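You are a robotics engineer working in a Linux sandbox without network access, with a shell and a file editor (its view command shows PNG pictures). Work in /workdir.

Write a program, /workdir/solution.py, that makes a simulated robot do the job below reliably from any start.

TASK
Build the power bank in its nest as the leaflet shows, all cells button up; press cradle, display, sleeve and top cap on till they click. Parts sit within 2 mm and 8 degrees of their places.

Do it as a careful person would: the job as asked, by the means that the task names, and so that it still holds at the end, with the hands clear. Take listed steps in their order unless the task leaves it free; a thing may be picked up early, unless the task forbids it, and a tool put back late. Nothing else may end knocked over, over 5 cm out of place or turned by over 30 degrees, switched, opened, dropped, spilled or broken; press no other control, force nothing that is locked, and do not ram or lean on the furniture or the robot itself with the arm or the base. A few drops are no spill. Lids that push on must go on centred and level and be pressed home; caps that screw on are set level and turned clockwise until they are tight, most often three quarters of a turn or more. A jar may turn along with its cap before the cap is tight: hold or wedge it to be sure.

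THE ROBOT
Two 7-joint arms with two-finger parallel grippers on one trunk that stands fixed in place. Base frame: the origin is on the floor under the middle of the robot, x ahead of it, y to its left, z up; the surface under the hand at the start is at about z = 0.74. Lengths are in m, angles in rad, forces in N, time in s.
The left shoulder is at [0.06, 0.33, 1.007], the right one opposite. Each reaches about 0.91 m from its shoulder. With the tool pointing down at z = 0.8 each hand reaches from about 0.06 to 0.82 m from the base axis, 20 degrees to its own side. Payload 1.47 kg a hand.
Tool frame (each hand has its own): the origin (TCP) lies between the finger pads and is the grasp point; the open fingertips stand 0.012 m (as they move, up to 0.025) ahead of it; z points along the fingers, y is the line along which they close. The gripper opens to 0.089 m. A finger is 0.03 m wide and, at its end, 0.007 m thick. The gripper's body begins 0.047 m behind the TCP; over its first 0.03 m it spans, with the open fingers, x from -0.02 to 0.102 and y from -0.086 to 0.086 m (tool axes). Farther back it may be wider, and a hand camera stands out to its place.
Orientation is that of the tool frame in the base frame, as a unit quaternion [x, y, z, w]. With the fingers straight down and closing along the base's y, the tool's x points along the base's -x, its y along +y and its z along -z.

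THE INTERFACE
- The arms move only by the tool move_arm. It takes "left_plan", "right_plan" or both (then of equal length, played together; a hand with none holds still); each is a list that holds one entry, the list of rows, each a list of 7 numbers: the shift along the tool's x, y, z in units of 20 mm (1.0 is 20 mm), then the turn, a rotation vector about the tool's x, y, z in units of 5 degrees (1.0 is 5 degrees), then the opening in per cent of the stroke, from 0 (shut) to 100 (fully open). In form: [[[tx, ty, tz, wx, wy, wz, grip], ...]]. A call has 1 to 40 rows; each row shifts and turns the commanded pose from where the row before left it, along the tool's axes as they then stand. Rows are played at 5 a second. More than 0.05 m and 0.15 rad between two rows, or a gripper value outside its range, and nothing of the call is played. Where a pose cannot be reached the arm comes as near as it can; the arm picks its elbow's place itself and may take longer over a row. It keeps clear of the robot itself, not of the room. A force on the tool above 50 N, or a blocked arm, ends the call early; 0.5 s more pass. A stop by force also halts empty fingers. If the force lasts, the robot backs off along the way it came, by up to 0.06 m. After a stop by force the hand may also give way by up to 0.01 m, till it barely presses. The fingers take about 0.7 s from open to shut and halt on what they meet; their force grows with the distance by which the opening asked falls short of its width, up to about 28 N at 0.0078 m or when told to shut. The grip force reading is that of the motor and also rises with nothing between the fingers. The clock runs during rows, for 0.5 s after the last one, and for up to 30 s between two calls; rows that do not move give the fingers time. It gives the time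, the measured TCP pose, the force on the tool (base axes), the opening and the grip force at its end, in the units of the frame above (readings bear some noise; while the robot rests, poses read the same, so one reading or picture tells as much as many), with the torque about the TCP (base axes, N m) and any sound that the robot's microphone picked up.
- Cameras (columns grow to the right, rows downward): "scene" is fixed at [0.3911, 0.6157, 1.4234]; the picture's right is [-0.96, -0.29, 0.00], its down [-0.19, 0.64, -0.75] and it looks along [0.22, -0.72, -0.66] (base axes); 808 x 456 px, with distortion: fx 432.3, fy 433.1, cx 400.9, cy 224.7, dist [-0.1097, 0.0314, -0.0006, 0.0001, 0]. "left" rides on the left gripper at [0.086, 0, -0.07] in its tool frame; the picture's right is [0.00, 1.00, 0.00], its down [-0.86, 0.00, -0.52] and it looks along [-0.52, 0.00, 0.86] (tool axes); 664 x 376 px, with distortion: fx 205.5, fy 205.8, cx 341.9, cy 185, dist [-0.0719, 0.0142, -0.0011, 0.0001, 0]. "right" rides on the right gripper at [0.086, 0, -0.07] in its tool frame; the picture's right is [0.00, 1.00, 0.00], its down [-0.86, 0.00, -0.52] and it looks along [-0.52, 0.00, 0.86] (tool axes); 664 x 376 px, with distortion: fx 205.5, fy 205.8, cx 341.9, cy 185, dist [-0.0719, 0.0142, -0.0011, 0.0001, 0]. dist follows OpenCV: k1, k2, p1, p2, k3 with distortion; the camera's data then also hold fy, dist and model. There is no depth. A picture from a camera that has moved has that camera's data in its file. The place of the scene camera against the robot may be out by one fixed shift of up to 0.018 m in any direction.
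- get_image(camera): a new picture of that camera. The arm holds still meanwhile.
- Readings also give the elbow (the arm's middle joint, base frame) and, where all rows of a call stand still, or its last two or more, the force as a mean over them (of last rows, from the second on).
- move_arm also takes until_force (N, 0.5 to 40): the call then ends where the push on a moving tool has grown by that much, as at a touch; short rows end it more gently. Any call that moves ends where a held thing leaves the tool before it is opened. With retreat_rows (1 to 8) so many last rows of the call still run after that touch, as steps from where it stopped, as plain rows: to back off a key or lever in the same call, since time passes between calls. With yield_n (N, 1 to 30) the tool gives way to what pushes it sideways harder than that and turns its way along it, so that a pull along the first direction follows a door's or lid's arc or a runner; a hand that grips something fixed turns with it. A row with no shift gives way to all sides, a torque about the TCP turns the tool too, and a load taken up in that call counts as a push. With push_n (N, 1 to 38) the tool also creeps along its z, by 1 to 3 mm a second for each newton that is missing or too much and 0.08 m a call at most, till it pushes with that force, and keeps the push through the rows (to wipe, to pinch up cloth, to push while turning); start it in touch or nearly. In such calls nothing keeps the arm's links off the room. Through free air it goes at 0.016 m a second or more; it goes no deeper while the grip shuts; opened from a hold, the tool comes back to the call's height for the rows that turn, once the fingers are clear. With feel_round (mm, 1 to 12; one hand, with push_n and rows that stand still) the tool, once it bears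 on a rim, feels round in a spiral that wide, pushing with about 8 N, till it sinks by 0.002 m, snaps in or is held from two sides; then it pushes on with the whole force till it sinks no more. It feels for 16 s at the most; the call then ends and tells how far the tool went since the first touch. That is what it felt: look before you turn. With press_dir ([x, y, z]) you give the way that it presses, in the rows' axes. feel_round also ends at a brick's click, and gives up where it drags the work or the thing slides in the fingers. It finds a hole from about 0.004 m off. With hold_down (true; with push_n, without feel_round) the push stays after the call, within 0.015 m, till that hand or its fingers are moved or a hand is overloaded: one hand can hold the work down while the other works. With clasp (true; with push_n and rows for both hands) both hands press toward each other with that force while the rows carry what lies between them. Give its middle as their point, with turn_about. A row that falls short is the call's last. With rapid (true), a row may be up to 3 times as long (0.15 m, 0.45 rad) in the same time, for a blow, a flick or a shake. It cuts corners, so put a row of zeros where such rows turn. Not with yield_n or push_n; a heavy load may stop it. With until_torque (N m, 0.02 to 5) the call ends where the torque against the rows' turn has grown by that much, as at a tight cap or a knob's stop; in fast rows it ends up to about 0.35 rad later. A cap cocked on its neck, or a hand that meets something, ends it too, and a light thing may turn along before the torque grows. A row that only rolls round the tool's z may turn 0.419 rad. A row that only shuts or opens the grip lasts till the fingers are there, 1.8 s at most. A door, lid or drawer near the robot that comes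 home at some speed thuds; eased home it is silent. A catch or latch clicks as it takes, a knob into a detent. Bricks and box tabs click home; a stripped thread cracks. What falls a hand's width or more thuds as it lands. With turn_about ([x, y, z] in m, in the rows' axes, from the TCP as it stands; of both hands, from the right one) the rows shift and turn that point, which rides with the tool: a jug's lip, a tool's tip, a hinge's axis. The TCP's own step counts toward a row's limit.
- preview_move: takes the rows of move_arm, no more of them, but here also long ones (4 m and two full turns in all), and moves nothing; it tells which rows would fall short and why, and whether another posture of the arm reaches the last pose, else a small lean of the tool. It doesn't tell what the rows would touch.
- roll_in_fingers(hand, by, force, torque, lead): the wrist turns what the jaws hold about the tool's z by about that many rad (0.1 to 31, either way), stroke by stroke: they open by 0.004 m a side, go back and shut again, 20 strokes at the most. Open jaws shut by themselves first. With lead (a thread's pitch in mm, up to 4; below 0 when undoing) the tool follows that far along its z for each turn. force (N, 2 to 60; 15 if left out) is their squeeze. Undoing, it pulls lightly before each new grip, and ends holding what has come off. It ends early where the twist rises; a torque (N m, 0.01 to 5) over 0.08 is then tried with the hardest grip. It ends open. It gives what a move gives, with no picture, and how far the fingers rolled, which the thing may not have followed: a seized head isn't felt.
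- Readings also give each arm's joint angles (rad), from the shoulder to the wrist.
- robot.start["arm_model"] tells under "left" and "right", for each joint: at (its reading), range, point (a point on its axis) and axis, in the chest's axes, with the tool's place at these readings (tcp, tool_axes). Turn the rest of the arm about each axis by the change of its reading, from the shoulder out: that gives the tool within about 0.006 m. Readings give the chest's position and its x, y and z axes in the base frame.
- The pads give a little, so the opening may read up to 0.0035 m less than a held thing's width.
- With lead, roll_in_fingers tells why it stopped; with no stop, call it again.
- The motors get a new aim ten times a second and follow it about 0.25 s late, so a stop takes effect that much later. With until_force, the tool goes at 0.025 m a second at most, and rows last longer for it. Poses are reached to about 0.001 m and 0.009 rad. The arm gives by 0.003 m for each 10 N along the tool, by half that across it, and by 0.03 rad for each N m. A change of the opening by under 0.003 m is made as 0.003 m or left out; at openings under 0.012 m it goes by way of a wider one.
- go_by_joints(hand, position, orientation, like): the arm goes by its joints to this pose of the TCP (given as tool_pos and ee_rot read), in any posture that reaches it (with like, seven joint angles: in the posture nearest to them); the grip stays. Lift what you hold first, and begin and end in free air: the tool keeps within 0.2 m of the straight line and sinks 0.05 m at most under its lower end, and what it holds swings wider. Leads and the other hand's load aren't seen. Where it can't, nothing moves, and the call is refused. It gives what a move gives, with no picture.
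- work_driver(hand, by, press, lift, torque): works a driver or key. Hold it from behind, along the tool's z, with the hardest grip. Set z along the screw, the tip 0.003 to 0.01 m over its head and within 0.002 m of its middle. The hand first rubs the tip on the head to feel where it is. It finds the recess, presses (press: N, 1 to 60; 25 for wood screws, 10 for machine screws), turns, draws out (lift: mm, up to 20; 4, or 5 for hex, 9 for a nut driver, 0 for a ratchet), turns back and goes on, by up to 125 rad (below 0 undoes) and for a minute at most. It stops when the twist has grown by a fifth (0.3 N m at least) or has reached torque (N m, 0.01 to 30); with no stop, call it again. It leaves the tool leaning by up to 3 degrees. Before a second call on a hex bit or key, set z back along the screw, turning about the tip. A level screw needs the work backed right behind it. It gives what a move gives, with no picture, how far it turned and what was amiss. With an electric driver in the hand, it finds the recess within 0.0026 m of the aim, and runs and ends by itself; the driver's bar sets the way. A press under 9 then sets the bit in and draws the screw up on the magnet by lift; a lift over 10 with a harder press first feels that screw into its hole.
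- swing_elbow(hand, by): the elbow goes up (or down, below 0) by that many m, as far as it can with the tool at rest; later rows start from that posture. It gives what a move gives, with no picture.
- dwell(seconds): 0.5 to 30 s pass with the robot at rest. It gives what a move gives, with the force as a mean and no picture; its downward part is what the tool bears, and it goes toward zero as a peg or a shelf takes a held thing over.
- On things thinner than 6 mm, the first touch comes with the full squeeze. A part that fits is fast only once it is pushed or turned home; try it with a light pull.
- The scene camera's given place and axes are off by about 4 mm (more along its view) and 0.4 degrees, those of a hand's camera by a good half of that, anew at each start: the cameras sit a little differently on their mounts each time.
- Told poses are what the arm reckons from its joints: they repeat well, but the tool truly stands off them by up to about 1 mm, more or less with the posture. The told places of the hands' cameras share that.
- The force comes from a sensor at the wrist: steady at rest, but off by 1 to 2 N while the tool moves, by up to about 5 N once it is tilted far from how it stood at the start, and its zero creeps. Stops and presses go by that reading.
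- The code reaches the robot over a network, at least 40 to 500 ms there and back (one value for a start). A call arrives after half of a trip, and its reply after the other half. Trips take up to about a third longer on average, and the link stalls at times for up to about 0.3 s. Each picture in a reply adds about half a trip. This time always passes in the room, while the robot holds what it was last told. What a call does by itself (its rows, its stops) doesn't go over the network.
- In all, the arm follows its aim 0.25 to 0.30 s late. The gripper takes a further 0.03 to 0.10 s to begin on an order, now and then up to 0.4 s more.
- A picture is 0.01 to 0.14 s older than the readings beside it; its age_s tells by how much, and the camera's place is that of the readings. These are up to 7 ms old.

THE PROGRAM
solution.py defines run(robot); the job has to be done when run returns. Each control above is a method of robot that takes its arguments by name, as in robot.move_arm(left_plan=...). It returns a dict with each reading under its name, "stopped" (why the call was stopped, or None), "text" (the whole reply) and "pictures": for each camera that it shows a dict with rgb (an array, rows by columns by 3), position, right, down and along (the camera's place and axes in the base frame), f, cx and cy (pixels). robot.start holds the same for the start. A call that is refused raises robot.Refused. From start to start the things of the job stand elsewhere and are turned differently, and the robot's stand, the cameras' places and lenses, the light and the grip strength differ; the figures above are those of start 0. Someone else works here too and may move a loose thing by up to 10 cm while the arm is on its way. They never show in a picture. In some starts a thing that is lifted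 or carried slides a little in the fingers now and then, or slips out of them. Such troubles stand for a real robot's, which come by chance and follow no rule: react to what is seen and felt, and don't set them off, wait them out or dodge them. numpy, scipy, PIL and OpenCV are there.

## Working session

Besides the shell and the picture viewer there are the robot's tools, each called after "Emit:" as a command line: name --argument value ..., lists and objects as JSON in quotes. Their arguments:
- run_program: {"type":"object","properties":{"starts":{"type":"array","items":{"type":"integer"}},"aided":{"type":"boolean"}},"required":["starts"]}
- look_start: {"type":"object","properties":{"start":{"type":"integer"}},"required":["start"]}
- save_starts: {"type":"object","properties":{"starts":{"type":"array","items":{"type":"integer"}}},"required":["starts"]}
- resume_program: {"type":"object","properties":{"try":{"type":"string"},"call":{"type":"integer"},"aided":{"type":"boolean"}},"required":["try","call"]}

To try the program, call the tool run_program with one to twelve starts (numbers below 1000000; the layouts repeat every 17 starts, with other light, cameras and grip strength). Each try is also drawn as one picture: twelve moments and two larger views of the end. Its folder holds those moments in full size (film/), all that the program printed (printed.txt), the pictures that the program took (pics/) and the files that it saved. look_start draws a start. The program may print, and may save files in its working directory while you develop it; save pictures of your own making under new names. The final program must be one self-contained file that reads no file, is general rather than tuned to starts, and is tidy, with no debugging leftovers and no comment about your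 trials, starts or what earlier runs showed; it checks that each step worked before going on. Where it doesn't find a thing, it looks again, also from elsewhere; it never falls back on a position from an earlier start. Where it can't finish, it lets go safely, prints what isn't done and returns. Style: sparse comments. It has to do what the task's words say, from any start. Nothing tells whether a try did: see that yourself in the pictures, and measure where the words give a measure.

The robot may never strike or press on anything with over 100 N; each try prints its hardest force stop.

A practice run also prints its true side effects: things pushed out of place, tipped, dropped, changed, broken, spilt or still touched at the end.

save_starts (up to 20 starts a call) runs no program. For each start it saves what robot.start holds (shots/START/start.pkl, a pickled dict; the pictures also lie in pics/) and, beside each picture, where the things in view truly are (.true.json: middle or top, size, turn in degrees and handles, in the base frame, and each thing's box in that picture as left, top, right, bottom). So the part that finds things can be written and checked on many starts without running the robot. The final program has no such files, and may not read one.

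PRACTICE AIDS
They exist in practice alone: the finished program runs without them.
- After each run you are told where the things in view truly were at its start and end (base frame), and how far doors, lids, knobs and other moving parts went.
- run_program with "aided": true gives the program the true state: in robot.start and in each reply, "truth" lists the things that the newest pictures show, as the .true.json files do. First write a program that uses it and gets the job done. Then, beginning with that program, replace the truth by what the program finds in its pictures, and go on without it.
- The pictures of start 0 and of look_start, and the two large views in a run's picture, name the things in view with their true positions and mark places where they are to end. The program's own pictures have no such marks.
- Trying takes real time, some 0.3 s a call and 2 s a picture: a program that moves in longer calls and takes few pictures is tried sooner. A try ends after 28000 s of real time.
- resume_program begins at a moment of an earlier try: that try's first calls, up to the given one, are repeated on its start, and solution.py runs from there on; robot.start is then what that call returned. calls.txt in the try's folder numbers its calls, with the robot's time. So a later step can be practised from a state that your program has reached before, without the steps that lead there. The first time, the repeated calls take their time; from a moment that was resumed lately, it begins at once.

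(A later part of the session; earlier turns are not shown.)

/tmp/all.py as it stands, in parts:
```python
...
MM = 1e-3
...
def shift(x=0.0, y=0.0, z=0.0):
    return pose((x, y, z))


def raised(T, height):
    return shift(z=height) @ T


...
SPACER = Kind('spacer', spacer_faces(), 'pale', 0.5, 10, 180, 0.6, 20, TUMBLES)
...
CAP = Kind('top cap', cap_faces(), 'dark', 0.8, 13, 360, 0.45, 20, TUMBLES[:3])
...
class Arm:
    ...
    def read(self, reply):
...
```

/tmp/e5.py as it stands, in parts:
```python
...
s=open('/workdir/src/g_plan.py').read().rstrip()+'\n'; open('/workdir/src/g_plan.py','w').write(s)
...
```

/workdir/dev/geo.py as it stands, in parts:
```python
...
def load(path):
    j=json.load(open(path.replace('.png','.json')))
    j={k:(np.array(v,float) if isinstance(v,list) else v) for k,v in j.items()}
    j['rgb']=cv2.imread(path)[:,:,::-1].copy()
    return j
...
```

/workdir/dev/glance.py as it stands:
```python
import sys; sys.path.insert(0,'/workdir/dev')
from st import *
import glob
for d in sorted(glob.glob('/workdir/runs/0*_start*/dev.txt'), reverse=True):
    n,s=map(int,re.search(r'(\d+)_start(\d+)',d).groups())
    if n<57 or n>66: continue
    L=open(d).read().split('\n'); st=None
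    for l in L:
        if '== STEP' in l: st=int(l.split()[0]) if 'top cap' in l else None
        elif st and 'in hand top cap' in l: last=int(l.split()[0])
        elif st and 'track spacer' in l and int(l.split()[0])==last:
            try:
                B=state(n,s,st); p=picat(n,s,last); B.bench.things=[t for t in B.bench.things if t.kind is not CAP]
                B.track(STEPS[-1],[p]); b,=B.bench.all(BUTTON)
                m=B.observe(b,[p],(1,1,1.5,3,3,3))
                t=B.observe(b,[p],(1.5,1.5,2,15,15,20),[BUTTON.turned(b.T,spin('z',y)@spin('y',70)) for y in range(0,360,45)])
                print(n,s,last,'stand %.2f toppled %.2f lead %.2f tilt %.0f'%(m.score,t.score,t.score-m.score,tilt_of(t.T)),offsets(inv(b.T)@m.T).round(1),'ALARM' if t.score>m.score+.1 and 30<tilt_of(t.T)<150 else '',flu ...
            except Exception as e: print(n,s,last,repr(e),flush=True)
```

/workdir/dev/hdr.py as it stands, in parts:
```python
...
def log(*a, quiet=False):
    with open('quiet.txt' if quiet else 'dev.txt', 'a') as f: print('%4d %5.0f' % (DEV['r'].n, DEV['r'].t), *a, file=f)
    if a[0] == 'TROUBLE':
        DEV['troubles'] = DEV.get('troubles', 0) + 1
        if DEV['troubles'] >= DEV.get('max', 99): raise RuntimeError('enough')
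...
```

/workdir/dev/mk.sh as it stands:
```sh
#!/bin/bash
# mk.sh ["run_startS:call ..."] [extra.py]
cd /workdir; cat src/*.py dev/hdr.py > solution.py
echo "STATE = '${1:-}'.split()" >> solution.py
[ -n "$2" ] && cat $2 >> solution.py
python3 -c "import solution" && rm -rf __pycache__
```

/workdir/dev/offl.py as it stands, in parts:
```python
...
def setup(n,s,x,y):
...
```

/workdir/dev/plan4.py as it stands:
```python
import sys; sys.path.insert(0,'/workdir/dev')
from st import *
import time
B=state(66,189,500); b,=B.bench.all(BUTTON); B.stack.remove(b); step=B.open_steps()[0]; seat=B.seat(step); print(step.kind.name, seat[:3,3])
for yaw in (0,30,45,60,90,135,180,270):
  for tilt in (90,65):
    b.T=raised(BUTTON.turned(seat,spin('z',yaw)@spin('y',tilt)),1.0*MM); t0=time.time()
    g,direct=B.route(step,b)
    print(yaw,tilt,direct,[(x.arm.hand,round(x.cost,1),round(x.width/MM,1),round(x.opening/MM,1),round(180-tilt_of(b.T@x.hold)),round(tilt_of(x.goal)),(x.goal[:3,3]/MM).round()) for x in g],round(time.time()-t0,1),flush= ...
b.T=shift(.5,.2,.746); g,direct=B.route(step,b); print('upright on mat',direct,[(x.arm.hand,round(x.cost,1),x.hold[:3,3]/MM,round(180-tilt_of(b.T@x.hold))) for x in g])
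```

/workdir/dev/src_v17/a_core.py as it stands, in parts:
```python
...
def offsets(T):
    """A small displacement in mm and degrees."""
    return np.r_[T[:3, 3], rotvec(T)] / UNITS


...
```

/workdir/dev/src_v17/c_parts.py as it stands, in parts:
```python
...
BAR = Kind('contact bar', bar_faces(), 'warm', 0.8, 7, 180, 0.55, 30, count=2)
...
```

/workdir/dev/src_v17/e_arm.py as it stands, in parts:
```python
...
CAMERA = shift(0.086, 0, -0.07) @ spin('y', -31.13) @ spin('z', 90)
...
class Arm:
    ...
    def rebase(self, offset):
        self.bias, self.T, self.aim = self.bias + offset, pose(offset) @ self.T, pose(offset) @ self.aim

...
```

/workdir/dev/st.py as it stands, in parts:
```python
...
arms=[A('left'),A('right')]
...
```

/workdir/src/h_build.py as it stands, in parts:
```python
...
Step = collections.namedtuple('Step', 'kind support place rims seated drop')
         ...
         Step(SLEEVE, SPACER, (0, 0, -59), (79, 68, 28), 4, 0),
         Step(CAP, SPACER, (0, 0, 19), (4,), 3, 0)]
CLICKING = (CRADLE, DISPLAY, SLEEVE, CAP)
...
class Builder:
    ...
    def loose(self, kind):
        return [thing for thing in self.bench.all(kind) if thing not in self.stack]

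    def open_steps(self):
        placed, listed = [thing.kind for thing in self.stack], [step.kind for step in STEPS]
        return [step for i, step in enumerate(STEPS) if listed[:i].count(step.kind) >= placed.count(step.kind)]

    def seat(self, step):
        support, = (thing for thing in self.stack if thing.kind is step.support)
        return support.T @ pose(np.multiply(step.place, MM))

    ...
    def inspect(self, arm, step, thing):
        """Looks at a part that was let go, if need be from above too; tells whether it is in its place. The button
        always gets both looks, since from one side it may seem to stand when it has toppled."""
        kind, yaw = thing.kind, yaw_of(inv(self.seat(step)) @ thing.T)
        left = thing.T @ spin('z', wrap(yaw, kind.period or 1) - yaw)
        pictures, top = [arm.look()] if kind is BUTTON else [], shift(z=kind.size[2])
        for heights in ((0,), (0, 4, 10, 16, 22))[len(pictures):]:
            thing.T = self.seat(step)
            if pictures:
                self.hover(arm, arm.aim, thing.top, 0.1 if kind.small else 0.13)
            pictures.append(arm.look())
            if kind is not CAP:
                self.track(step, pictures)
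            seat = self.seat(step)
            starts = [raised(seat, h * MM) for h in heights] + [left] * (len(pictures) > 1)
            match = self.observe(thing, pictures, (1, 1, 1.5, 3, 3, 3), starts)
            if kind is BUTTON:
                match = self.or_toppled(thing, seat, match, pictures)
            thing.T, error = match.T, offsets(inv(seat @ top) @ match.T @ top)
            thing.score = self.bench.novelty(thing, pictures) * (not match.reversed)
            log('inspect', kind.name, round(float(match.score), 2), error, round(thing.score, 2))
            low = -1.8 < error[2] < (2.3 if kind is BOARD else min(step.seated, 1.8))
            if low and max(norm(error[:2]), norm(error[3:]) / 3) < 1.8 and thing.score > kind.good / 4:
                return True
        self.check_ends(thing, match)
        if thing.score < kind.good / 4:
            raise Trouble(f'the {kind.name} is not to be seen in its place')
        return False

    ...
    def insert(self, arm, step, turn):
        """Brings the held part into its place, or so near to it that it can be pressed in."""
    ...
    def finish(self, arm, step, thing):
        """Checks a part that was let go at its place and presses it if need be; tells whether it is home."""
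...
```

```bash
cd /workdir; cat /tmp/plan4.txt | sed 's/np.float64//g'; cat /tmp/glance.txt; d=$(ls -d runs/* | tail -1); echo $d; cut -c1-170 $d/dev.txt
```

```text
button [ 0.57  -0.015  0.832]
0 90 False [('right', (15.6), (8.7), (19.7), 45, 0, array([535., -93., 745.]))] 27.1
0 65 False [('right', (17.9), (8.7), (19.7), 55, 0, array([535., -93., 745.]))] 30.0
30 90 False [] 96.0
30 65 False [('right', (18.4), (8.7), (19.7), 55, 0, array([535., -93., 745.]))] 24.5
45 90 False [] 79.1
45 65 False [] 74.5
60 90 False [('right', (14.6), (10.3), (21.3), 0, 90, array([526., -97., 749.]))] 59.5
60 65 False [] 70.2
90 90 False [('right', (11.1), (10.3), (21.3), 0, 90, array([486., -67., 749.]))] 51.0
90 65 False [] 68.9
runs/070_start189
 500   860 == STEP 17 top cap cpu 1
 505   863 track charging board 0.46 [-1.11  0.11  0.02 -0.12] [-0.38  0.8   0.12]
 505   863 toppled 0.43 0.62 68
 505   863 inspect button 0.62 [ 4.73 -0.85 -3.61  0.25 68.09 -0.17] 0.37
 505   863 grasp right STAGE 20.2 [-15.65   0.    29.64] 58 9
 512   898 sight button 0.57 [-0.75 -1.41  0.15  0.16  1.9  -0.  ] [567.92 -13.62 837.14] 70.0 2
 514   900 last look 0.54 [ 0.02 -0.07  0.06  0.05  0.01 -0.  ]
 514   900 BOTH 0.57 [-0.22 -0.02  0.08  0.21  1.69 -0.  ]
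 514   900 AGAIN 0.53 [ 0.01 -0.03  0.01 -0.    0.    0.  ]
 520   908 gripped 8.3 [-0.47  0.13 -0.22] [-1.3  0.1 -0.8]
 525   916 in hand button [ 0.8   0.8   0.79 -0.18 -0.71 -0.73 -0.32 -0.34] SWUNG [-0.14  0.   -0.   -0.01  2.35  0.  ]
 527   921 set down [ 0.22 -0.31 -0.46] [0.9 0.1 1. ]
 528   924 == STEP 15 button cpu 30
 528   924 grasp right direct 2.8 [ 4.68  0.   29.52] 10 9
 530   944 sight button 0.75 [-0.72  0.39  0.    0.   -0.   -0.  ] [535.81 -93.3  749.79] 0.0 1
 532   946 last look 0.6 [ 0.65 -0.79  0.01  0.   -0.    0.  ]
 534   949 gripped 8.8 [0.84 0.1  0.32] [ 0.7 -0.2  0.4]
 539   955 in hand button [ 0.5   0.53 -0.44 -0.47 -0.75 -0.79 -0.76 -0.78] SWUNG [-0.14 -0.02  0.01  0.02  4.28 -0.  ]
 539   955 track charging board 0.45 [-0.17  0.07  0.05  0.03] [-0.54  0.87  0.15]
 541   957 in hand button [ 0.54  0.52  0.52  0.5   0.02  0.   -0.81 -0.83]  [-0.02 -0.01 -0.    0.01  0.   -0.  ]
 542   959 lower [-0.07  0.13  1.33] [0.2 0.1 1.1]
 543   977 FEEL [ 1.03 -0.27  1.33] [0.1 1.6 2.7] 
 548   980 track charging board 0.51 [ 0.78  0.46 -0.03  0.06] [0.23 1.32 0.21]
 548   980 toppled 0.72 0.54 78
 548   980 inspect button 0.72 [ 0.03 -0.05 -0.07 -0.57 -1.1  -0.01] 0.67
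 548   980 == STEP 17 top cap cpu 49
 552   985 track charging board 0.47 [-0.29 -0.33 -0.2  -0.02] [-0.06  0.99  0.18]
 552   985 toppled 0.71 0.46 64
 552   985 inspect button 0.71 [ 0.46 -0.17 -0.12  0.11  0.44 -0.  ] 0.57
 552   985 grasp left direct 0.9 [-0.    0.   29.05] 0 47
 557   995 sight top cap 0.74 [-1.49 -0.76  0.28  0.    0.   -0.27] [343.    67.21 745.51] 0.0 1
 559   998 last look 0.72 [-0.03 -0.06 -0.19 -0.02 -0.43  0.09]
 561  1001 gripped 46.7 [0.27 0.3  0.14] [ 0.3 -1.1  0.3]
 566  1007 in hand top cap [0.64 0.62 0.62 0.59 0.59 0.57 0.56 0.54]  [-0.22 -0.01 -0.13 -0.01  0.18  0.17]
 566  1007 track spacer 0.46 [0.42 0.03 0.01 0.43] [-0.07  1.12  0.56]
 566  1007 toppled 0.7 0.4 73
 568  1012 lower [ 0.45 -0.56  4.04] [ 0.1 -0.4  1.2]
 569  1014   probe [0. 0.] [ 0.85 -0.86 -0.2 ] [-0.8  0.4  4.5]
 570  1016   probe [0.76 0.  ] [ 1.25 -0.56 -0.2 ] [-1.5  1.   5.1]
 571  1018   probe [0.38 0.66] [ 1.15  0.34 -0.3 ] [-1.1  0.4  4.8]
 572  1020   probe [-0.38  0.66] [-0.25  0.14 -2.2 ] [ 0.3 -0.6  0.3]
 572  1020 FEEL [-0.25  0.14  1.84] [ 0.3 -0.6  0.3] 
 574  1022 inspect top cap 0.65 [-0.43 -0.19  1.71  0.03 -0.68  0.1 ] 0.6
 576  1028 TOUCH [ 0.23 -0.26  1.87] [ 0.4 -0.9  0.9]
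 577  1029   push [570.48  15.12   4.67] 0.3 [-0.2 -0.7  5.1] 0 
 578  1030   push [570.48  15.02   4.47] 0.3 [-0.1 -0.6  9.7] 0 
 579  1031   push [570.28  15.12   3.97] 0.5 [-0.1  0.  14.8] 0 
 580  1032   push [570.28  15.02   3.87] 0.3 [ 0.3 -0.5 18.1] 0 
 581  1033   push [570.18  15.12   3.67] 0.6 [ 0.7 -0.8 23. ] 0 
 582  1034    >>> heard: snap
 582  1034   push [570.18  15.42   2.87] 0.4 [-2.3  1.1 28. ] 1 
 585  1036 clicked cap [ 0.26 -0.28  0.36  0.16 -0.12  0.08]
 591  1048 END cpu 53cat: /tmp/glance.txt: No such file or directory
```

```bash
cd /workdir; pkill -f plan4.py; cat /tmp/plan4.txt | sed 's/np.float64//g' | tail -8; grep "STEP" runs/058_start139/dev.txt | tail -12; python3 - <<'EOF'
import sys; sys.path.insert(0,'/workdir/dev')
from offl import *
B,get=setup(69,190,.57,-.035)
print(B.nest.T, {h:(offsets(a.mount@inv(CAMERA)),a.bias) for h,a in B.arms.items()})
EOF
```

```text
30 90 False [] 96.0
30 65 False [('right', (18.4), (8.7), (19.7), 55, 0, array([535., -93., 745.]))] 24.5
45 90 False [] 79.1
45 65 False [] 74.5
60 90 False [('right', (14.6), (10.3), (21.3), 0, 90, array([526., -97., 749.]))] 59.5
60 65 False [] 70.2
90 90 False [('right', (11.1), (10.3), (21.3), 0, 90, array([486., -67., 749.]))] 51.0
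90 65 False [] 68.9
 487   818 == STEP 11 contact bar cpu 136
 505   842 == STEP 12 contact bar cpu 138
 524   873 == STEP 13 charging board cpu 139
 594   997 == STEP 13 charging board cpu 163
 628  1056 == STEP 13 charging board cpu 169
 651  1086 == STEP 14 display cpu 172
 672  1112 == STEP 15 button cpu 173
 694  1138 == STEP 16 sleeve cpu 176
 756  1261 == STEP 16 sleeve cpu 196
 786  1317 == STEP 17 top cap cpu 200
 855  1472 == STEP 17 top cap cpu 268
 892  1554 == STEP 17 top cap cpu 291
[[ 0.001  1.     0.     0.569]
 [-1.     0.001 -0.    -0.036]
 [-0.    -0.     1.     0.746]
 [ 0.     0.     0.     1.   ]] {'left': (array([-0.032,  0.948, -0.017, -0.01 ,  0.128, -0.098]), array([-0.001, -0.   ,  0.001])), 'right': (array([-4.89 , -0.371,  5.682,  0.074,  0.187,  0.124]), array([0., 0., 0.]))}
```

```bash
cd /workdir; cat > dev/exp17.py <<'EOF'
def build(self):
    out, nest = pickle.load(open('/tmp/setup_69_190.pkl', 'rb'))
    move = nest @ inv(self.nest.T)
    for t in (self.nest, *self.stack): t.T = move @ t.T
    for a in self.arms:
        a.rebase(out[a.hand][1] - a.bias); a.mount = out[a.hand][0]; a.aim, a.sure, a.jaws = a.T.copy(), False, a.opening
    self.parked = {self.arms[1]}
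    step = self.open_steps()[0]; bar, = self.loose(BAR); bar.T = self.seat(step)
    log('finish', self.finish(self.arms[0], step, bar))
Builder.build = build
EOF
dev/mk.sh "058_start139:505" dev/exp17.py; (python3 dev/glance.py > /tmp/glance.txt 2>&1 &)
```

```text
(no output)
```

Emit:
resume_program --try "069_start190" --call 302

```text
start 190: the program ran to its end; ended at 535 s after 16 calls; force stops 0; side effects: none; picture: runs/071_start190/film.png
truly, at the start (base frame, m): contact plate middle [0.495, 0.095, 0.755], turned -90.0 degrees; lithium cell middle [0.571, 0.04, 0.778], turned -30.0 degrees; lithium cell middle [0.548, 0.088, 0.778], turned -88.0 degrees; lithium cell middle [0.699, 0.077, 0.778], turned -116.0 degrees; lithium cell middle [0.622, -0.334, 0.778], turned 42.0 degrees; lithium cell middle [0.69, 0.004, 0.778], turned 117.0 degrees; lithium cell middle [0.564, -0.166, 0.778], turned 149.0 degrees; lithium cell middle [0.614, -0.187, 0.778], turned 80.0 degrees; lithium cell middle [0.581, -0.421, 0.749], turned 177.0 degrees; cell spacer middle [0.65, 0.095, 0.756], turned -90.0 degrees; contact bar middle [0.485, 0.22, 0.758], turned -90.0 degrees; contact bar middle [0.53, 0.22, 0.758], turned -90.0 degrees; charging board middle [0.6, 0.22, 0.76], turned -90.0 degrees; power button cap middle [0.723, 0.01, 0.751], turned 55.0 degrees; cell cradle middle [0.68, -0.083, 0.76], turned 179.0 degrees; charge display middle [0.718, 0.318, 0.745], turned 83.0 degrees
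truly, at the end (base frame, m): lithium cell middle [0.561, -0.004, 0.791], turned -46.0 degrees; lithium cell middle [0.581, -0.005, 0.791], turned -90.0 degrees; lithium cell middle [0.561, -0.065, 0.791], turned 67.0 degrees; lithium cell middle [0.561, -0.024, 0.791], turned 113.0 degrees; lithium cell middle [0.561, -0.045, 0.791], turned 134.0 degrees; lithium cell middle [0.581, -0.065, 0.791], turned 65.0 degrees; cell spacer middle [0.571, -0.035, 0.825], turned -90.0 degrees; contact bar middle [0.561, -0.035, 0.828], turned -91.0 degrees; contact bar middle [0.581, -0.035, 0.828], turned -90.0 degrees; charging board middle [0.6, 0.22, 0.76], turned -90.0 degrees; power button cap middle [0.723, 0.01, 0.751], turned 56.0 degrees; cell cradle middle [0.57, -0.035, 0.77], turned -90.0 degrees; charge display middle [0.718, 0.318, 0.745], turned 83.0 degrees; metal sleeve middle [0.45, -0.187, 0.769], turned -139.0 degrees; top cap middle [0.497, -0.029, 0.753], turned -105.0 degrees; power bank base middle [0.57, -0.035, 0.755], turned -90.0 degrees
not done: charging board, display, button, sleeve, top cap
```

```bash
cd /workdir; cat /tmp/glance.txt; d=$(ls -d runs/* | tail -1); echo $d; cut -c1-170 $d/dev.txt
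```

```text
track spacer 0.39 [-0.182  1.175 -0.063  0.389] [0.114 1.959 0.587]
66 189 514 stand 0.24 toppled 0.48 lead 0.23 tilt 71 [-0.2 -0.6 -0.   0.5 -0.2  0. ] ALARM
track spacer 0.4 [ 0.07   0.915 -0.049  0.117] [0.367 1.7   0.315]
66 189 522 stand 0.26 toppled 0.59 lead 0.33 tilt 71 [-0.3 -0.4 -0.   0.4 -0.2  0. ] ALARM
track spacer 0.42 [-0.26  -0.303 -0.046  0.175] [-0.148  0.022  0.42 ]
66 188 490 stand 0.55 toppled 0.45 lead -0.10 tilt 69 [-0.1  0.1 -0.2 -0.1  0.2  0. ] 
track spacer 0.46 [-0.517  0.157 -0.009 -0.172] [-0.71   0.112 -0.482]
66 187 661 stand 0.78 toppled 0.60 lead -0.18 tilt 69 [-0.2 -0.3 -0.2  0.4  0.  -0. ] 
track spacer 0.39 [-0.101  0.154 -0.064 -0.586] [ 0.087  0.233 -0.34 ]
66 186 424 stand 0.68 toppled 0.43 lead -0.26 tilt 66 [ 0.3 -0.1 -0.1  0.   0.2 -0. ] 
track spacer 0.35 [ 0.395 -0.156 -0.02  -0.05 ] [0.36  0.254 0.741]
66 185 497 stand 0.64 toppled 0.33 lead -0.30 tilt 69 [-0.2 -1.1 -0.2  1.  -0.1  0. ] 
track spacer 0.44 [-0.331 -0.756 -0.046 -0.533] [-0.341  1.33   0.181]
66 184 439 stand 0.78 toppled 0.56 lead -0.22 tilt 68 [-0.3  0.3 -0.1 -0.4 -0.  -0. ] 
track spacer 0.49 [-0.503  0.468 -0.065  0.069] [-0.833  0.579 -0.505]
66 183 421 stand 0.66 toppled 0.39 lead -0.27 tilt 73 [ 0.3 -0.4 -0.1  0.3  0.3 -0. ] 
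track spacer 0.48 [-0.4   -0.27  -0.057 -0.858] [-0.736  0.38   0.116]
66 182 576 stand 0.65 toppled 0.35 lead -0.30 tilt 68 [-0.  -0.3 -0.   0.2  0.  -0. ] 
track spacer 0.47 [-1.007  0.2   -0.012 -0.087] [-0.893 -0.332 -0.055]
66 181 464 stand 0.67 toppled 0.34 lead -0.33 tilt 72 [-0.1 -0.3 -0.4  0.3  0.  -0. ] 
track spacer 0.37 [-0.119  0.718 -0.073 -0.06 ] [0.052 0.088 0.537]
66 180 677 stand 0.66 toppled 0.38 lead -0.29 tilt 68 [-0.1 -0.  -0.2 -0.   0.   0. ] 
track spacer 0.5 [-0.972 -0.115 -0.028 -0.097] [-0.531  0.311 -0.202]
66 179 423 stand 0.73 toppled 0.57 lead -0.16 tilt 70 [-0.2  0.1 -0.1 -0.1 -0.7 -0. ] 
track spacer 0.47 [-0.141 -0.639 -0.017  0.   ] [-0.414  0.759  0.527]
66 178 588 stand 0.73 toppled 0.58 lead -0.15 tilt 67 [-0.3  0.2 -0.3  0.1 -0.2  0. ] 
63 162 598 FileNotFoundError(2, 'No such file or directory')
track spacer 0.4 [-0.768 -0.288 -0.037 -0.131] [-0.843 -0.15  -0.513]
61 160 484 stand 0.67 toppled 0.35 lead -0.32 tilt 73 [ 0.  -0.4 -0.4  0.4  0.1 -0. ] 
track spacer 0.42 [-0.575 -0.084 -0.041 -0.218] [-0.649  0.053 -0.599]
61 160 492 stand 0.67 toppled 0.36 lead -0.31 tilt 72 [ 0.  -0.3 -0.2  0.2  0.  -0. ] 
track spacer 0.47 [-0.024 -0.254 -0.017 -0.399] [-0.268 -0.167  0.71 ]
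59 153 534 stand 0.75 toppled 0.60 lead -0.15 tilt 69 [-0.4 -0.1 -0.3 -0.1 -0.7 -0. ] 
track spacer 0.31 [-0.16   0.57  -0.008 -0.747] [-0.181 -0.022 -1.708]
59 152 414 stand 0.66 toppled 0.39 lead -0.26 tilt 72 [-0.8 -0.2 -0.4  0.2 -0.5  0. ] 
track spacer 0.34 [-1.06   1.52  -0.062  0.334] [-1.065  0.943 -0.627]
59 152 422 stand 0.28 toppled 0.52 lead 0.25 tilt 67 [-0.4 -0.3 -0.1  0.2 -0.1  0. ] ALARM
track spacer 0.38 [ 0.088  0.429 -0.032  0.508] [-0.279  0.2   -0.278]
59 151 474 stand 0.65 toppled 0.34 lead -0.32 tilt 70 [ 0.  -0.9 -0.3  0.7  0.  -0. ] 
track spacer 0.38 [-0.011 -0.105 -0.018  0.805] [-0.386 -0.332  0.018]
59 151 482 stand 0.66 toppled 0.34 lead -0.32 tilt 73 [ 0.1 -0.6 -0.5  0.5  0.1 -0. ] 
track spacer 0.48 [-1.157 -0.49  -0.022  0.244] [-0.843  0.591 -0.075]
59 150 440 stand 0.77 toppled 0.60 lead -0.17 tilt 69 [-0.1 -0.1  0.   0.1 -0.3  0. ] 
track spacer 0.44 [-0.017  0.018 -0.    -0.089] [-0.077  0.058 -0.204]
59 149 662 stand 0.59 toppled 0.34 lead -0.25 tilt 73 [ 0.   0.  -0.2 -0.   0.   0. ] 
track spacer 0.46 [ 0.34  -0.384  0.006 -0.423] [-0.045  0.759  0.914]
59 148 600 stand 0.61 toppled 0.34 lead -0.27 tilt 68 [-0.2 -0.1 -0.2  0.1 -0.2  0. ] 
track spacer 0.5 [-1.093 -0.219 -0.065  0.068] [-1.462  0.637  0.001]
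59 147 520 stand 0.65 toppled 0.34 lead -0.31 tilt 71 [-0.2 -0.3 -0.2  0.2 -0.2  0. ] 
track spacer 0.36 [ 0.583 -0.159 -0.055  0.411] [ 1.046 -2.585 -0.272]
59 146 575 stand 0.69 toppled 0.39 lead -0.30 tilt 65 [ 0.2 -0.3 -0.1  0.3  0.3 -0. ] 
track spacer 0.46 [ 0.733 -0.994 -0.069 -0.061] [0.851 0.106 0.397]
59 145 469 stand 0.75 toppled 0.56 lead -0.19 tilt 67 [-0.4  0.2 -0.3 -0.2 -0.4 -0. ] 
track spacer 0.42 [ 0.007 -0.625 -0.003  0.07 ] [0.122 0.47  0.528]
59 145 477 stand 0.76 toppled 0.57 lead -0.19 tilt 69 [-0.4  0.5 -0.5 -0.4 -0.2 -0. ] 
track spacer 0.45 [ 0.077 -1.484 -0.017  0.193] [ 0.199 -0.389  0.652]
59 145 485 stand 0.73 toppled 0.59 lead -0.14 tilt 68 [-0.1  0.2 -0.1  0.1 -0.3  0. ] 
track spacer 0.5 [-0.537 -0.196 -0.037  0.346] [-0.655  0.023  0.455]
59 144 443 stand 0.73 toppled 0.58 lead -0.15 tilt 68 [-0.2 -0.2 -0.1  0.  -0.3  0. ] 
track spacer 0.41 [-0.5    0.143 -0.049 -0.57 ] [-0.296 -0.283 -0.326]
59 143 729 stand 0.69 toppled 0.35 lead -0.33 tilt 73 [ 0.1 -0.6 -0.1  0.5  0.1 -0. ] 
track spacer 0.47 [-0.76  -0.148 -0.041 -0.13 ] [-1.241 -0.361 -0.932]
59 142 504 stand 0.58 toppled 0.35 lead -0.23 tilt 73 [ 0.1  0.  -0.2 -0.   0.1  0. ] 
track spacer 0.45 [-1.56   1.207 -0.054 -0.41 ] [-2.383  1.292 -0.405]
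58 141 982 stand 0.62 toppled 0.38 lead -0.25 tilt 73 [ 0.2 -0.4 -0.2  0.3  0.2 -0. ] 
track spacer 0.43 [-1.719  0.759 -0.025 -0.235] [-2.542  0.844 -0.229]
58 141 990 stand 0.61 toppled 0.35 lead -0.26 tilt 72 [ 0.1 -0.5 -0.3  0.5  0.1 -0. ] 
track spacer 0.48 [ 0.14  -0.025 -0.018 -0.376] [0.183 0.696 0.033]
58 139 903 stand 0.58 toppled 0.42 lead -0.16 tilt 62 [-0.2  0.1  0.1 -0.1 -0.2 -0. ] 
track spacer 0.51 [ 0.129 -1.094 -0.048 -0.366] [-0.549  0.44  -0.174]
58 138 944 stand 0.70 toppled 0.57 lead -0.13 tilt 70 [-0.2 -0.1 -0.1 -0.1 -0.5 -0. ] 
runs/071_start190
 506   509 track spacer 0.6 [-2.25  0.39  0.02  0.75] [-1.84  1.16  0.27]
 506   509 inspect contact bar 0.42 [ 0.03 -0.01  0.28 -0.28  0.49 -1.99] 0.06
 509   512 track spacer 0.56 [ 0.19  0.11  0.05 -0.21] [-1.65  1.27  0.06]
 509   512 inspect contact bar 0.44 [-0.01 -0.03 21.73  0.12  0.12 -0.07] 0.18
 513   521 COMB -0.022550732244008137 [ 0.23 -0.36  0.06] [0.2 0.2 0.2] 1.9
 515   523 track spacer 0.59 [ 0.11 -0.24 -0.04  0.23] [-1.54  1.03  0.29]
 515   523 inspect contact bar 0.61 [-0.25  0.91  0.55  1.14  0.69 -0.73] 0.59
 515   523 finish True
 521   535 END cpu 2
```

```bash
cd /workdir; pkill -f glance.py; python3 - <<'EOF'
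p='src/h_build.py'; s=open(p).read()
a="""            starts = [raised(seat, h * MM) for h in heights] + [left] * (len(pictures) > 1)
"""
b="""            aside = [seat @ shift(0, y * MM, MM) for y in (-3, 3) if kind is BAR]
            starts = [raised(seat, h * MM) for h in heights] + [left, *aside] * (len(pictures) > 1)
"""
assert a in s; s=s.replace(a,b)
a="Step(CAP, SPACER, (0, 0, 19), (4,), 3, 0)"
assert a in s; s=s.replace(a,"Step(CAP, SPACER, (0, 0, 19), (6, 4), 3, 0)")
open(p,'w').write(s)
EOF
grep -n "rims" src/*.py | cut -c1-170; cat src/*.py > /tmp/all.py; python3 dev/flake.py /tmp/all.py | grep -v "{'log'}"; rm -rf dev/src_v18; cp -r src dev/src_v18; dev/mk.sh; tail -2 solution.py
```

```text
src/h_build.py:7:Step = collections.namedtuple('Step', 'kind support place rims seated drop')
src/h_build.py:214:            hunches[step.kind].append(raised(seated.T, step.rims[-1] * MM))
src/h_build.py:509:        for _ in step.rims:
src/h_build.py:512:                near = any(-4 < heights[-1] - rim < 5 for rim in (*step.rims, 0))
src/h_build.py:539:        kind, start = step.kind, (step.rims[0] + 4) * MM
src/h_build.py:580:        if (step.seated + 0.3 if kind in CLICKING else 1.3) < gap() < step.rims[-1] + 2:
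unused []
unused methods []
unused attrs set()
    log('END cpu', round(time.process_time()))
STATE = ''.split()
```

Emit:
run_program --starts '[192,193,194,195,196,197,198,199,200,201,202,203]'

```text
start 192: the program ran to its end; ended at 890 s after 483 calls; force stops 0; side effects: none; picture: runs/072_start192/film.png
truly, at the start (base frame, m): contact plate middle [0.495, 0.145, 0.755], turned -90.0 degrees; lithium cell middle [0.629, 0.067, 0.778], turned -111.0 degrees; lithium cell middle [0.655, 0.01, 0.778], turned 27.0 degrees; lithium cell middle [0.578, -0.192, 0.778], turned 16.0 degrees; lithium cell middle [0.595, -0.284, 0.778], turned 51.0 degrees; lithium cell middle [0.621, -0.038, 0.778], turned -157.0 degrees; lithium cell middle [0.721, 0.029, 0.778], turned 168.0 degrees; lithium cell middle [0.734, -0.133, 0.778], turned -132.0 degrees; lithium cell middle [0.701, -0.251, 0.778], turned -141.0 degrees; cell spacer middle [0.654, 0.119, 0.756], turned -8.0 degrees; contact bar middle [0.485, 0.27, 0.758], turned -90.0 degrees; contact bar middle [0.53, 0.27, 0.758], turned -90.0 degrees; charging board middle [0.6, 0.27, 0.76], turned -90.0 degrees; power button cap middle [0.7, 0.206, 0.751], turned 96.0 degrees; cell cradle middle [0.57, 0.145, 0.76], turned -90.0 degrees; charge display middle [0.724, 0.284, 0.751], turned 171.0 degrees
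truly, at the end (base frame, m): charging board middle [0.57, 0.016, 0.837], turned -90.0 degrees; power button cap middle [0.57, -0.013, 0.838], turned 62.0 degrees; charge display middle [0.57, 0.01, 0.838], turned 90.0 degrees; metal sleeve middle [0.57, 0.016, 0.797], turned 90.0 degrees; top cap middle [0.57, 0.016, 0.841], turned -90.0 degrees; power bank base middle [0.57, 0.016, 0.755], turned -90.0 degrees
the power bank is built

start 193: the program ran to its end; ended at 732 s after 467 calls; force stops 0; side effects: none; picture: runs/072_start193/film.png
truly, at the start (base frame, m): contact plate middle [0.495, 0.195, 0.755], turned -90.0 degrees; lithium cell middle [0.698, 0.216, 0.778], turned -67.0 degrees; lithium cell middle [0.715, 0.063, 0.778], turned -131.0 degrees; lithium cell middle [0.59, -0.033, 0.778], turned 87.0 degrees; lithium cell middle [0.614, -0.232, 0.778], turned -30.0 degrees; lithium cell middle [0.677, 0.022, 0.778], turned 168.0 degrees; lithium cell middle [0.723, -0.009, 0.778], turned -115.0 degrees; lithium cell middle [0.578, -0.08, 0.778], turned 116.0 degrees; lithium cell middle [0.658, -0.255, 0.778], turned 108.0 degrees; cell spacer middle [0.651, 0.136, 0.756], turned 93.0 degrees; contact bar middle [0.485, 0.32, 0.758], turned -90.0 degrees; contact bar middle [0.53, 0.32, 0.758], turned -90.0 degrees; charging board middle [0.6, 0.32, 0.76], turned -90.0 degrees; power button cap middle [0.695, 0.126, 0.751], turned -64.0 degrees; cell cradle middle [0.57, 0.195, 0.76], turned -90.0 degrees; charge display middle [0.651, 0.319, 0.751], turned -166.0 degrees
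truly, at the end (base frame, m): cell spacer middle [0.57, 0.065, 0.825], turned 90.0 degrees; charging board middle [0.57, 0.065, 0.837], turned -90.0 degrees; power button cap middle [0.57, 0.036, 0.838], turned -84.0 degrees; charge display middle [0.57, 0.059, 0.838], turned 90.0 degrees; metal sleeve middle [0.57, 0.065, 0.797], turned 90.0 degrees; top cap middle [0.57, 0.065, 0.841], turned -90.0 degrees; power bank base middle [0.57, 0.065, 0.755], turned -90.0 degrees; green work board middle [0.59, 0.065, 0.752], turned -90.0 degrees
the power bank is built

start 194: the program ran to its end; ended at 1686 s after 1181 calls; force stops 0; side effects: none; picture: runs/072_start194/film.png
truly, at the start (base frame, m): contact plate middle [0.495, 0.195, 0.755], turned -90.0 degrees; lithium cell middle [0.682, 0.147, 0.778], turned -170.0 degrees; lithium cell middle [0.608, -0.038, 0.778], turned 54.0 degrees; lithium cell middle [0.589, -0.134, 0.778], turned 159.0 degrees; lithium cell middle [0.584, -0.18, 0.778], turned 116.0 degrees; lithium cell middle [0.7, 0.183, 0.778], turned 116.0 degrees; lithium cell middle [0.737, -0.041, 0.778], turned -132.0 degrees; lithium cell middle [0.619, -0.009, 0.778], turned 18.0 degrees; lithium cell middle [0.719, -0.256, 0.778], turned 4.0 degrees; cell spacer middle [0.613, 0.215, 0.756], turned -32.0 degrees; contact bar middle [0.485, 0.32, 0.758], turned -90.0 degrees; contact bar middle [0.53, 0.32, 0.758], turned -90.0 degrees; charging board middle [0.6, 0.32, 0.76], turned -90.0 degrees; power button cap middle [0.617, 0.107, 0.751], turned -55.0 degrees; cell cradle middle [0.696, 0.073, 0.76], turned 7.0 degrees; charge display middle [0.641, 0.4, 0.751], turned -166.0 degrees
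truly, at the end (base frame, m): cell spacer middle [0.57, 0.066, 0.825], turned -89.0 degrees; charging board middle [0.57, 0.066, 0.838], turned -89.0 degrees; power button cap middle [0.559, 0.03, 0.838], turned -124.0 degrees; charge display middle [0.569, 0.06, 0.839], turned 89.0 degrees; metal sleeve middle [0.57, 0.065, 0.797], turned 91.0 degrees; top cap middle [0.667, 0.202, 0.752], turned 0.0 degrees; power bank base middle [0.57, 0.065, 0.755], turned -90.0 degrees; green work board middle [0.59, 0.065, 0.752], turned -90.0 degrees
the cell was missed; looking again
the button seems to have toppled; looking again
the button was missed; looking again
the button is not to be seen; looking again
the button is not to be seen; looking again
the button is not to be seen; looking again
the button is not to be seen; looking again
the button is not to be seen; looking again
the button is not to be seen; looking again
the button is not to be seen; looking again
the button is not to be seen; looking again
the button is not to be seen; looking again
the button is not to be seen; looking again
not done: button, top cap

start 195: the program ran to its end; ended at 819 s after 480 calls; force stops 0; side effects: none; picture: runs/072_start195/film.png
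truly, at the start (base frame, m): contact plate middle [0.545, 0.095, 0.755], turned -90.0 degrees; lithium cell middle [0.786, -0.137, 0.778], turned 116.0 degrees; lithium cell middle [0.789, -0.183, 0.778], turned -142.0 degrees; lithium cell middle [0.644, -0.201, 0.778], turned -144.0 degrees; lithium cell middle [0.7, -0.261, 0.778], turned -90.0 degrees; lithium cell middle [0.632, -0.158, 0.778], turned 171.0 degrees; lithium cell middle [0.709, -0.096, 0.778], turned 75.0 degrees; lithium cell middle [0.775, -0.038, 0.778], turned -56.0 degrees; lithium cell middle [0.663, -0.362, 0.778], turned 7.0 degrees; cell spacer middle [0.738, 0.039, 0.756], turned 45.0 degrees; contact bar middle [0.535, 0.22, 0.758], turned -90.0 degrees; contact bar middle [0.58, 0.22, 0.758], turned -90.0 degrees; charging board middle [0.65, 0.22, 0.76], turned -90.0 degrees; cell cradle middle [0.644, 0.074, 0.76], turned 70.0 degrees; charge display middle [0.759, 0.29, 0.751], turned 44.0 degrees; metal sleeve middle [0.505, -0.145, 0.769], turned 57.0 degrees
truly, at the end (base frame, m): lithium cell middle [0.609, -0.044, 0.791], turned 135.0 degrees; lithium cell middle [0.609, -0.065, 0.791], turned -134.0 degrees; cell spacer middle [0.62, -0.034, 0.825], turned 91.0 degrees; cell cradle middle [0.62, -0.034, 0.77], turned -90.0 degrees; metal sleeve middle [0.62, -0.034, 0.797], turned 90.0 degrees; top cap middle [0.62, -0.034, 0.841], turned -90.0 degrees
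the cradle has moved; looking again
the power bank is built

start 196: the program ran to its end; ended at 757 s after 448 calls; force stops 0; side effects: none; picture: runs/072_start196/film.png
truly, at the start (base frame, m): contact plate middle [0.495, 0.095, 0.755], turned -90.0 degrees; lithium cell middle [0.602, -0.176, 0.778], turned 123.0 degrees; lithium cell middle [0.566, -0.253, 0.778], turned -76.0 degrees; lithium cell middle [0.654, -0.034, 0.778], turned 113.0 degrees; lithium cell middle [0.596, -0.291, 0.778], turned 165.0 degrees; lithium cell middle [0.717, 0.073, 0.778], turned 141.0 degrees; lithium cell middle [0.626, -0.246, 0.778], turned -157.0 degrees; lithium cell middle [0.7, -0.027, 0.778], turned -41.0 degrees; lithium cell middle [0.706, -0.338, 0.778], turned -69.0 degrees; cell spacer middle [0.654, 0.077, 0.756], turned 101.0 degrees; contact bar middle [0.485, 0.22, 0.758], turned -90.0 degrees; contact bar middle [0.53, 0.22, 0.758], turned -90.0 degrees; charging board middle [0.6, 0.22, 0.76], turned -90.0 degrees; cell cradle middle [0.549, 0.117, 0.76], turned -90.0 degrees; charge display middle [0.565, 0.31, 0.749], turned -136.0 degrees; metal sleeve middle [0.508, -0.149, 0.769], turned 2.0 degrees
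truly, at the end (base frame, m): metal sleeve middle [0.57, -0.034, 0.797], turned 90.0 degrees; top cap middle [0.57, -0.034, 0.841], turned -90.0 degrees; power bank base middle [0.57, -0.034, 0.755], turned -90.0 degrees
the power bank is built

start 197: the program ran to its end; ended at 1016 s after 483 calls; force stops 0; side effects: none; picture: runs/072_start197/film.png
truly, at the start (base frame, m): contact plate middle [0.495, 0.145, 0.755], turned -90.0 degrees; lithium cell middle [0.673, -0.21, 0.781], turned 20.0 degrees; lithium cell middle [0.605, -0.117, 0.778], turned 24.0 degrees; lithium cell middle [0.731, -0.098, 0.778], turned 130.0 degrees; lithium cell middle [0.731, -0.28, 0.778], turned -61.0 degrees; lithium cell middle [0.643, 0.057, 0.778], turned -56.0 degrees; lithium cell middle [0.573, -0.195, 0.778], turned 29.0 degrees; lithium cell middle [0.732, -0.183, 0.778], turned -69.0 degrees; lithium cell middle [0.559, -0.28, 0.778], turned 131.0 degrees; cell spacer middle [0.703, 0.177, 0.756], turned 147.0 degrees; contact bar middle [0.485, 0.27, 0.758], turned -90.0 degrees; contact bar middle [0.53, 0.27, 0.758], turned -90.0 degrees; charging board middle [0.6, 0.27, 0.76], turned -90.0 degrees; power button cap middle [0.642, -0.019, 0.751], turned -10.0 degrees; cell cradle middle [0.572, 0.166, 0.76], turned 47.0 degrees; charge display middle [0.597, 0.354, 0.751], turned -142.0 degrees
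truly, at the end (base frame, m): charging board middle [0.57, 0.014, 0.837], turned -90.0 degrees; power button cap middle [0.571, -0.015, 0.838], turned -87.0 degrees; charge display middle [0.57, 0.008, 0.838], turned 90.0 degrees; metal sleeve middle [0.57, 0.015, 0.797], turned 91.0 degrees; top cap middle [0.57, 0.015, 0.841], turned -89.0 degrees; power bank base middle [0.57, 0.015, 0.755], turned -90.0 degrees
the power bank is built

start 198: the program ran to its end; ended at 1006 s after 495 calls; force stops 0; side effects: none; picture: runs/072_start198/film.png
truly, at the start (base frame, m): contact plate middle [0.495, 0.095, 0.755], turned -90.0 degrees; lithium cell middle [0.698, -0.074, 0.778], turned -65.0 degrees; lithium cell middle [0.67, -0.027, 0.778], turned 118.0 degrees; lithium cell middle [0.564, -0.251, 0.778], turned -117.0 degrees; lithium cell middle [0.642, -0.335, 0.778], turned 79.0 degrees; lithium cell middle [0.692, 0.016, 0.778], turned 20.0 degrees; lithium cell middle [0.643, -0.07, 0.778], turned -130.0 degrees; lithium cell middle [0.717, -0.03, 0.778], turned -160.0 degrees; lithium cell middle [0.606, -0.32, 0.778], turned -101.0 degrees; cell spacer middle [0.69, 0.087, 0.756], turned 170.0 degrees; contact bar middle [0.485, 0.22, 0.758], turned -90.0 degrees; contact bar middle [0.53, 0.22, 0.758], turned -90.0 degrees; charging board middle [0.6, 0.22, 0.76], turned -90.0 degrees; power button cap middle [0.617, -0.009, 0.751], turned -63.0 degrees; cell cradle middle [0.589, 0.123, 0.76], turned 108.0 degrees; charge display middle [0.704, 0.222, 0.751], turned 148.0 degrees
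truly, at the end (base frame, m): charge display middle [0.57, -0.041, 0.838], turned 90.0 degrees; metal sleeve middle [0.57, -0.035, 0.797], turned 91.0 degrees; top cap middle [0.57, -0.035, 0.841], turned -89.0 degrees; power bank base middle [0.57, -0.035, 0.755], turned -89.0 degrees
the power bank is built

start 199: the program ran to its end; ended at 1245 s after 728 calls; force stops 0; side effects: none; picture: runs/072_start199/film.png
truly, at the start (base frame, m): contact plate middle [0.495, 0.145, 0.755], turned -90.0 degrees; lithium cell middle [0.556, -0.083, 0.778], turned -123.0 degrees; lithium cell middle [0.762, -0.024, 0.77], turned -13.0 degrees; lithium cell middle [0.574, -0.139, 0.778], turned 155.0 degrees; lithium cell middle [0.687, -0.26, 0.778], turned 178.0 degrees; lithium cell middle [0.688, 0.074, 0.778], turned -128.0 degrees; lithium cell middle [0.638, -0.04, 0.778], turned 47.0 degrees; lithium cell middle [0.738, 0.045, 0.778], turned -179.0 degrees; lithium cell middle [0.598, -0.268, 0.778], turned -55.0 degrees; cell spacer middle [0.701, 0.184, 0.756], turned -36.0 degrees; contact bar middle [0.485, 0.27, 0.758], turned -90.0 degrees; contact bar middle [0.53, 0.27, 0.758], turned -90.0 degrees; charging board middle [0.6, 0.27, 0.76], turned -90.0 degrees; power button cap middle [0.649, 0.071, 0.751], turned 156.0 degrees; cell cradle middle [0.57, 0.145, 0.76], turned -90.0 degrees; charge display middle [0.655, 0.281, 0.751], turned -173.0 degrees
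truly, at the end (base frame, m): charge display middle [0.57, 0.009, 0.838], turned 90.0 degrees; metal sleeve middle [0.57, 0.015, 0.797], turned 91.0 degrees; top cap middle [0.57, 0.015, 0.841], turned -90.0 degrees; power bank base middle [0.57, 0.015, 0.755], turned -90.0 degrees
the cell slipped out of the fingers; looking again
the cell slipped out of the fingers; looking again
the sleeve slipped out of the fingers; looking again
the sleeve is not where it was seen; looking again
the power bank is built

start 200: the program ran to its end; ended at 874 s after 511 calls; force stops 0; side effects: none; picture: runs/072_start200/film.png
truly, at the start (base frame, m): contact plate middle [0.545, 0.045, 0.755], turned -90.0 degrees; lithium cell middle [0.626, -0.19, 0.778], turned 23.0 degrees; lithium cell middle [0.64, -0.249, 0.778], turned -82.0 degrees; lithium cell middle [0.759, -0.131, 0.778], turned 54.0 degrees; lithium cell middle [0.643, -0.392, 0.778], turned -3.0 degrees; lithium cell middle [0.707, -0.073, 0.778], turned -50.0 degrees; lithium cell middle [0.66, -0.301, 0.778], turned -15.0 degrees; lithium cell middle [0.716, -0.017, 0.778], turned 75.0 degrees; lithium cell middle [0.783, -0.321, 0.778], turned -123.0 degrees; cell spacer middle [0.744, 0.064, 0.756], turned -115.0 degrees; contact bar middle [0.535, 0.17, 0.758], turned -90.0 degrees; contact bar middle [0.58, 0.17, 0.758], turned -90.0 degrees; charging board middle [0.65, 0.17, 0.76], turned -90.0 degrees; cell cradle middle [0.644, 0.072, 0.76], turned -101.0 degrees; charge display middle [0.727, 0.233, 0.751], turned -86.0 degrees; metal sleeve middle [0.457, -0.186, 0.767], turned 85.0 degrees
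truly, at the end (base frame, m): cell spacer middle [0.619, -0.085, 0.825], turned -90.0 degrees; contact bar middle [0.609, -0.085, 0.828], turned -90.0 degrees; contact bar middle [0.63, -0.085, 0.828], turned -90.0 degrees; charging board middle [0.619, -0.085, 0.837], turned -90.0 degrees; power button cap middle [0.619, -0.114, 0.838], turned -80.0 degrees; charge display middle [0.619, -0.091, 0.838], turned -90.0 degrees; metal sleeve middle [0.62, -0.085, 0.797], turned 90.0 degrees; top cap middle [0.62, -0.085, 0.841], turned -90.0 degrees
the power bank is built

start 201: the program ran to its end; ended at 1214 s after 686 calls; force stops 0; side effects: none; picture: runs/072_start201/film.png
truly, at the start (base frame, m): contact plate middle [0.495, 0.095, 0.755], turned -90.0 degrees; lithium cell middle [0.734, 0.079, 0.778], turned -127.0 degrees; lithium cell middle [0.725, -0.051, 0.778], turned 130.0 degrees; lithium cell middle [0.58, -0.126, 0.778], turned 54.0 degrees; lithium cell middle [0.7, -0.343, 0.778], turned -163.0 degrees; lithium cell middle [0.622, -0.258, 0.778], turned -154.0 degrees; lithium cell middle [0.718, -0.104, 0.778], turned 72.0 degrees; lithium cell middle [0.636, 0.022, 0.778], turned -157.0 degrees; lithium cell middle [0.754, -0.324, 0.772], turned 111.0 degrees; cell spacer middle [0.634, -0.055, 0.756], turned 89.0 degrees; contact bar middle [0.485, 0.22, 0.758], turned -90.0 degrees; contact bar middle [0.53, 0.22, 0.758], turned -90.0 degrees; charging board middle [0.6, 0.22, 0.76], turned -90.0 degrees; power button cap middle [0.581, 0.159, 0.751], turned -46.0 degrees; cell cradle middle [0.57, 0.095, 0.76], turned -90.0 degrees; charge display middle [0.579, 0.302, 0.751], turned -42.0 degrees
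truly, at the end (base frame, m): cell spacer middle [0.57, -0.034, 0.825], turned 90.0 degrees; contact bar middle [0.56, -0.034, 0.828], turned -89.0 degrees; charging board middle [0.57, -0.034, 0.837], turned -90.0 degrees; power button cap middle [0.571, -0.063, 0.838], turned -116.0 degrees; charge display middle [0.57, -0.04, 0.838], turned -90.0 degrees; metal sleeve middle [0.57, -0.034, 0.797], turned 91.0 degrees; top cap middle [0.57, -0.034, 0.841], turned -89.0 degrees; power bank base middle [0.57, -0.034, 0.755], turned -90.0 degrees
the contact plate slipped out of the fingers; looking again
the contact plate has moved; looking again
the cell slipped out of the fingers; looking again
the power bank is built

start 202: the program ran to its end; ended at 781 s after 497 calls; force stops 0; side effects: none; picture: runs/072_start202/film.png
truly, at the start (base frame, m): contact plate middle [0.495, 0.195, 0.755], turned -90.0 degrees; lithium cell middle [0.554, -0.087, 0.778], turned 111.0 degrees; lithium cell middle [0.692, 0.014, 0.778], turned 92.0 degrees; lithium cell middle [0.562, -0.051, 0.778], turned 162.0 degrees; lithium cell middle [0.739, -0.176, 0.778], turned -146.0 degrees; lithium cell middle [0.59, -0.089, 0.778], turned 86.0 degrees; lithium cell middle [0.731, -0.029, 0.778], turned 20.0 degrees; lithium cell middle [0.629, 0.1, 0.778], turned 104.0 degrees; lithium cell middle [0.647, -0.199, 0.778], turned -46.0 degrees; cell spacer middle [0.712, 0.144, 0.756], turned -71.0 degrees; contact bar middle [0.485, 0.32, 0.758], turned -90.0 degrees; contact bar middle [0.53, 0.32, 0.758], turned -90.0 degrees; charging board middle [0.6, 0.32, 0.76], turned -90.0 degrees; cell cradle middle [0.57, 0.195, 0.76], turned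 -90.0 degrees; charge display middle [0.72, 0.367, 0.751], turned 115.0 degrees; metal sleeve middle [0.477, 0.017, 0.769], turned -164.0 degrees
truly, at the end (base frame, m): charging board middle [0.57, 0.064, 0.837], turned -90.0 degrees; power button cap middle [0.57, 0.035, 0.838], turned 47.0 degrees; charge display middle [0.57, 0.058, 0.838], turned 91.0 degrees; metal sleeve middle [0.57, 0.065, 0.797], turned 90.0 degrees; top cap middle [0.57, 0.065, 0.841], turned -90.0 degrees; power bank base middle [0.57, 0.065, 0.755], turned -90.0 degrees; green work board middle [0.59, 0.065, 0.752], turned -90.0 degrees
the power bank is built

start 203: the program ran to its end; ended at 795 s after 470 calls; force stops 0; side effects: none; picture: runs/072_start203/film.png
truly, at the start (base frame, m): contact plate middle [0.545, 0.195, 0.755], turned -90.0 degrees; lithium cell middle [0.746, 0.195, 0.778], turned -103.0 degrees; lithium cell middle [0.625, -0.087, 0.778], turned -12.0 degrees; lithium cell middle [0.778, 0.019, 0.778], turned -60.0 degrees; lithium cell middle [0.765, -0.252, 0.778], turned 154.0 degrees; lithium cell middle [0.731, 0.01, 0.778], turned -119.0 degrees; lithium cell middle [0.783, 0.107, 0.778], turned 99.0 degrees; lithium cell middle [0.615, -0.009, 0.778], turned -135.0 degrees; lithium cell middle [0.685, -0.257, 0.778], turned -172.0 degrees; cell spacer middle [0.709, 0.097, 0.756], turned 156.0 degrees; contact bar middle [0.535, 0.32, 0.758], turned -90.0 degrees; contact bar middle [0.58, 0.32, 0.758], turned -90.0 degrees; charging board middle [0.65, 0.32, 0.76], turned -90.0 degrees; power button cap middle [0.66, 0.19, 0.751], turned 173.0 degrees; cell cradle middle [0.62, 0.195, 0.76], turned -90.0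 degrees; charge display middle [0.707, 0.4, 0.751], turned -37.0 degrees
truly, at the end (base frame, m): charging board middle [0.621, 0.065, 0.838], turned -90.0 degrees; power button cap middle [0.621, 0.036, 0.838], turned 132.0 degrees; charge display middle [0.621, 0.059, 0.838], turned -90.0 degrees; metal sleeve middle [0.62, 0.066, 0.797], turned 90.0 degrees; top cap middle [0.62, 0.066, 0.841], turned -90.0 degrees
the power bank is built
```

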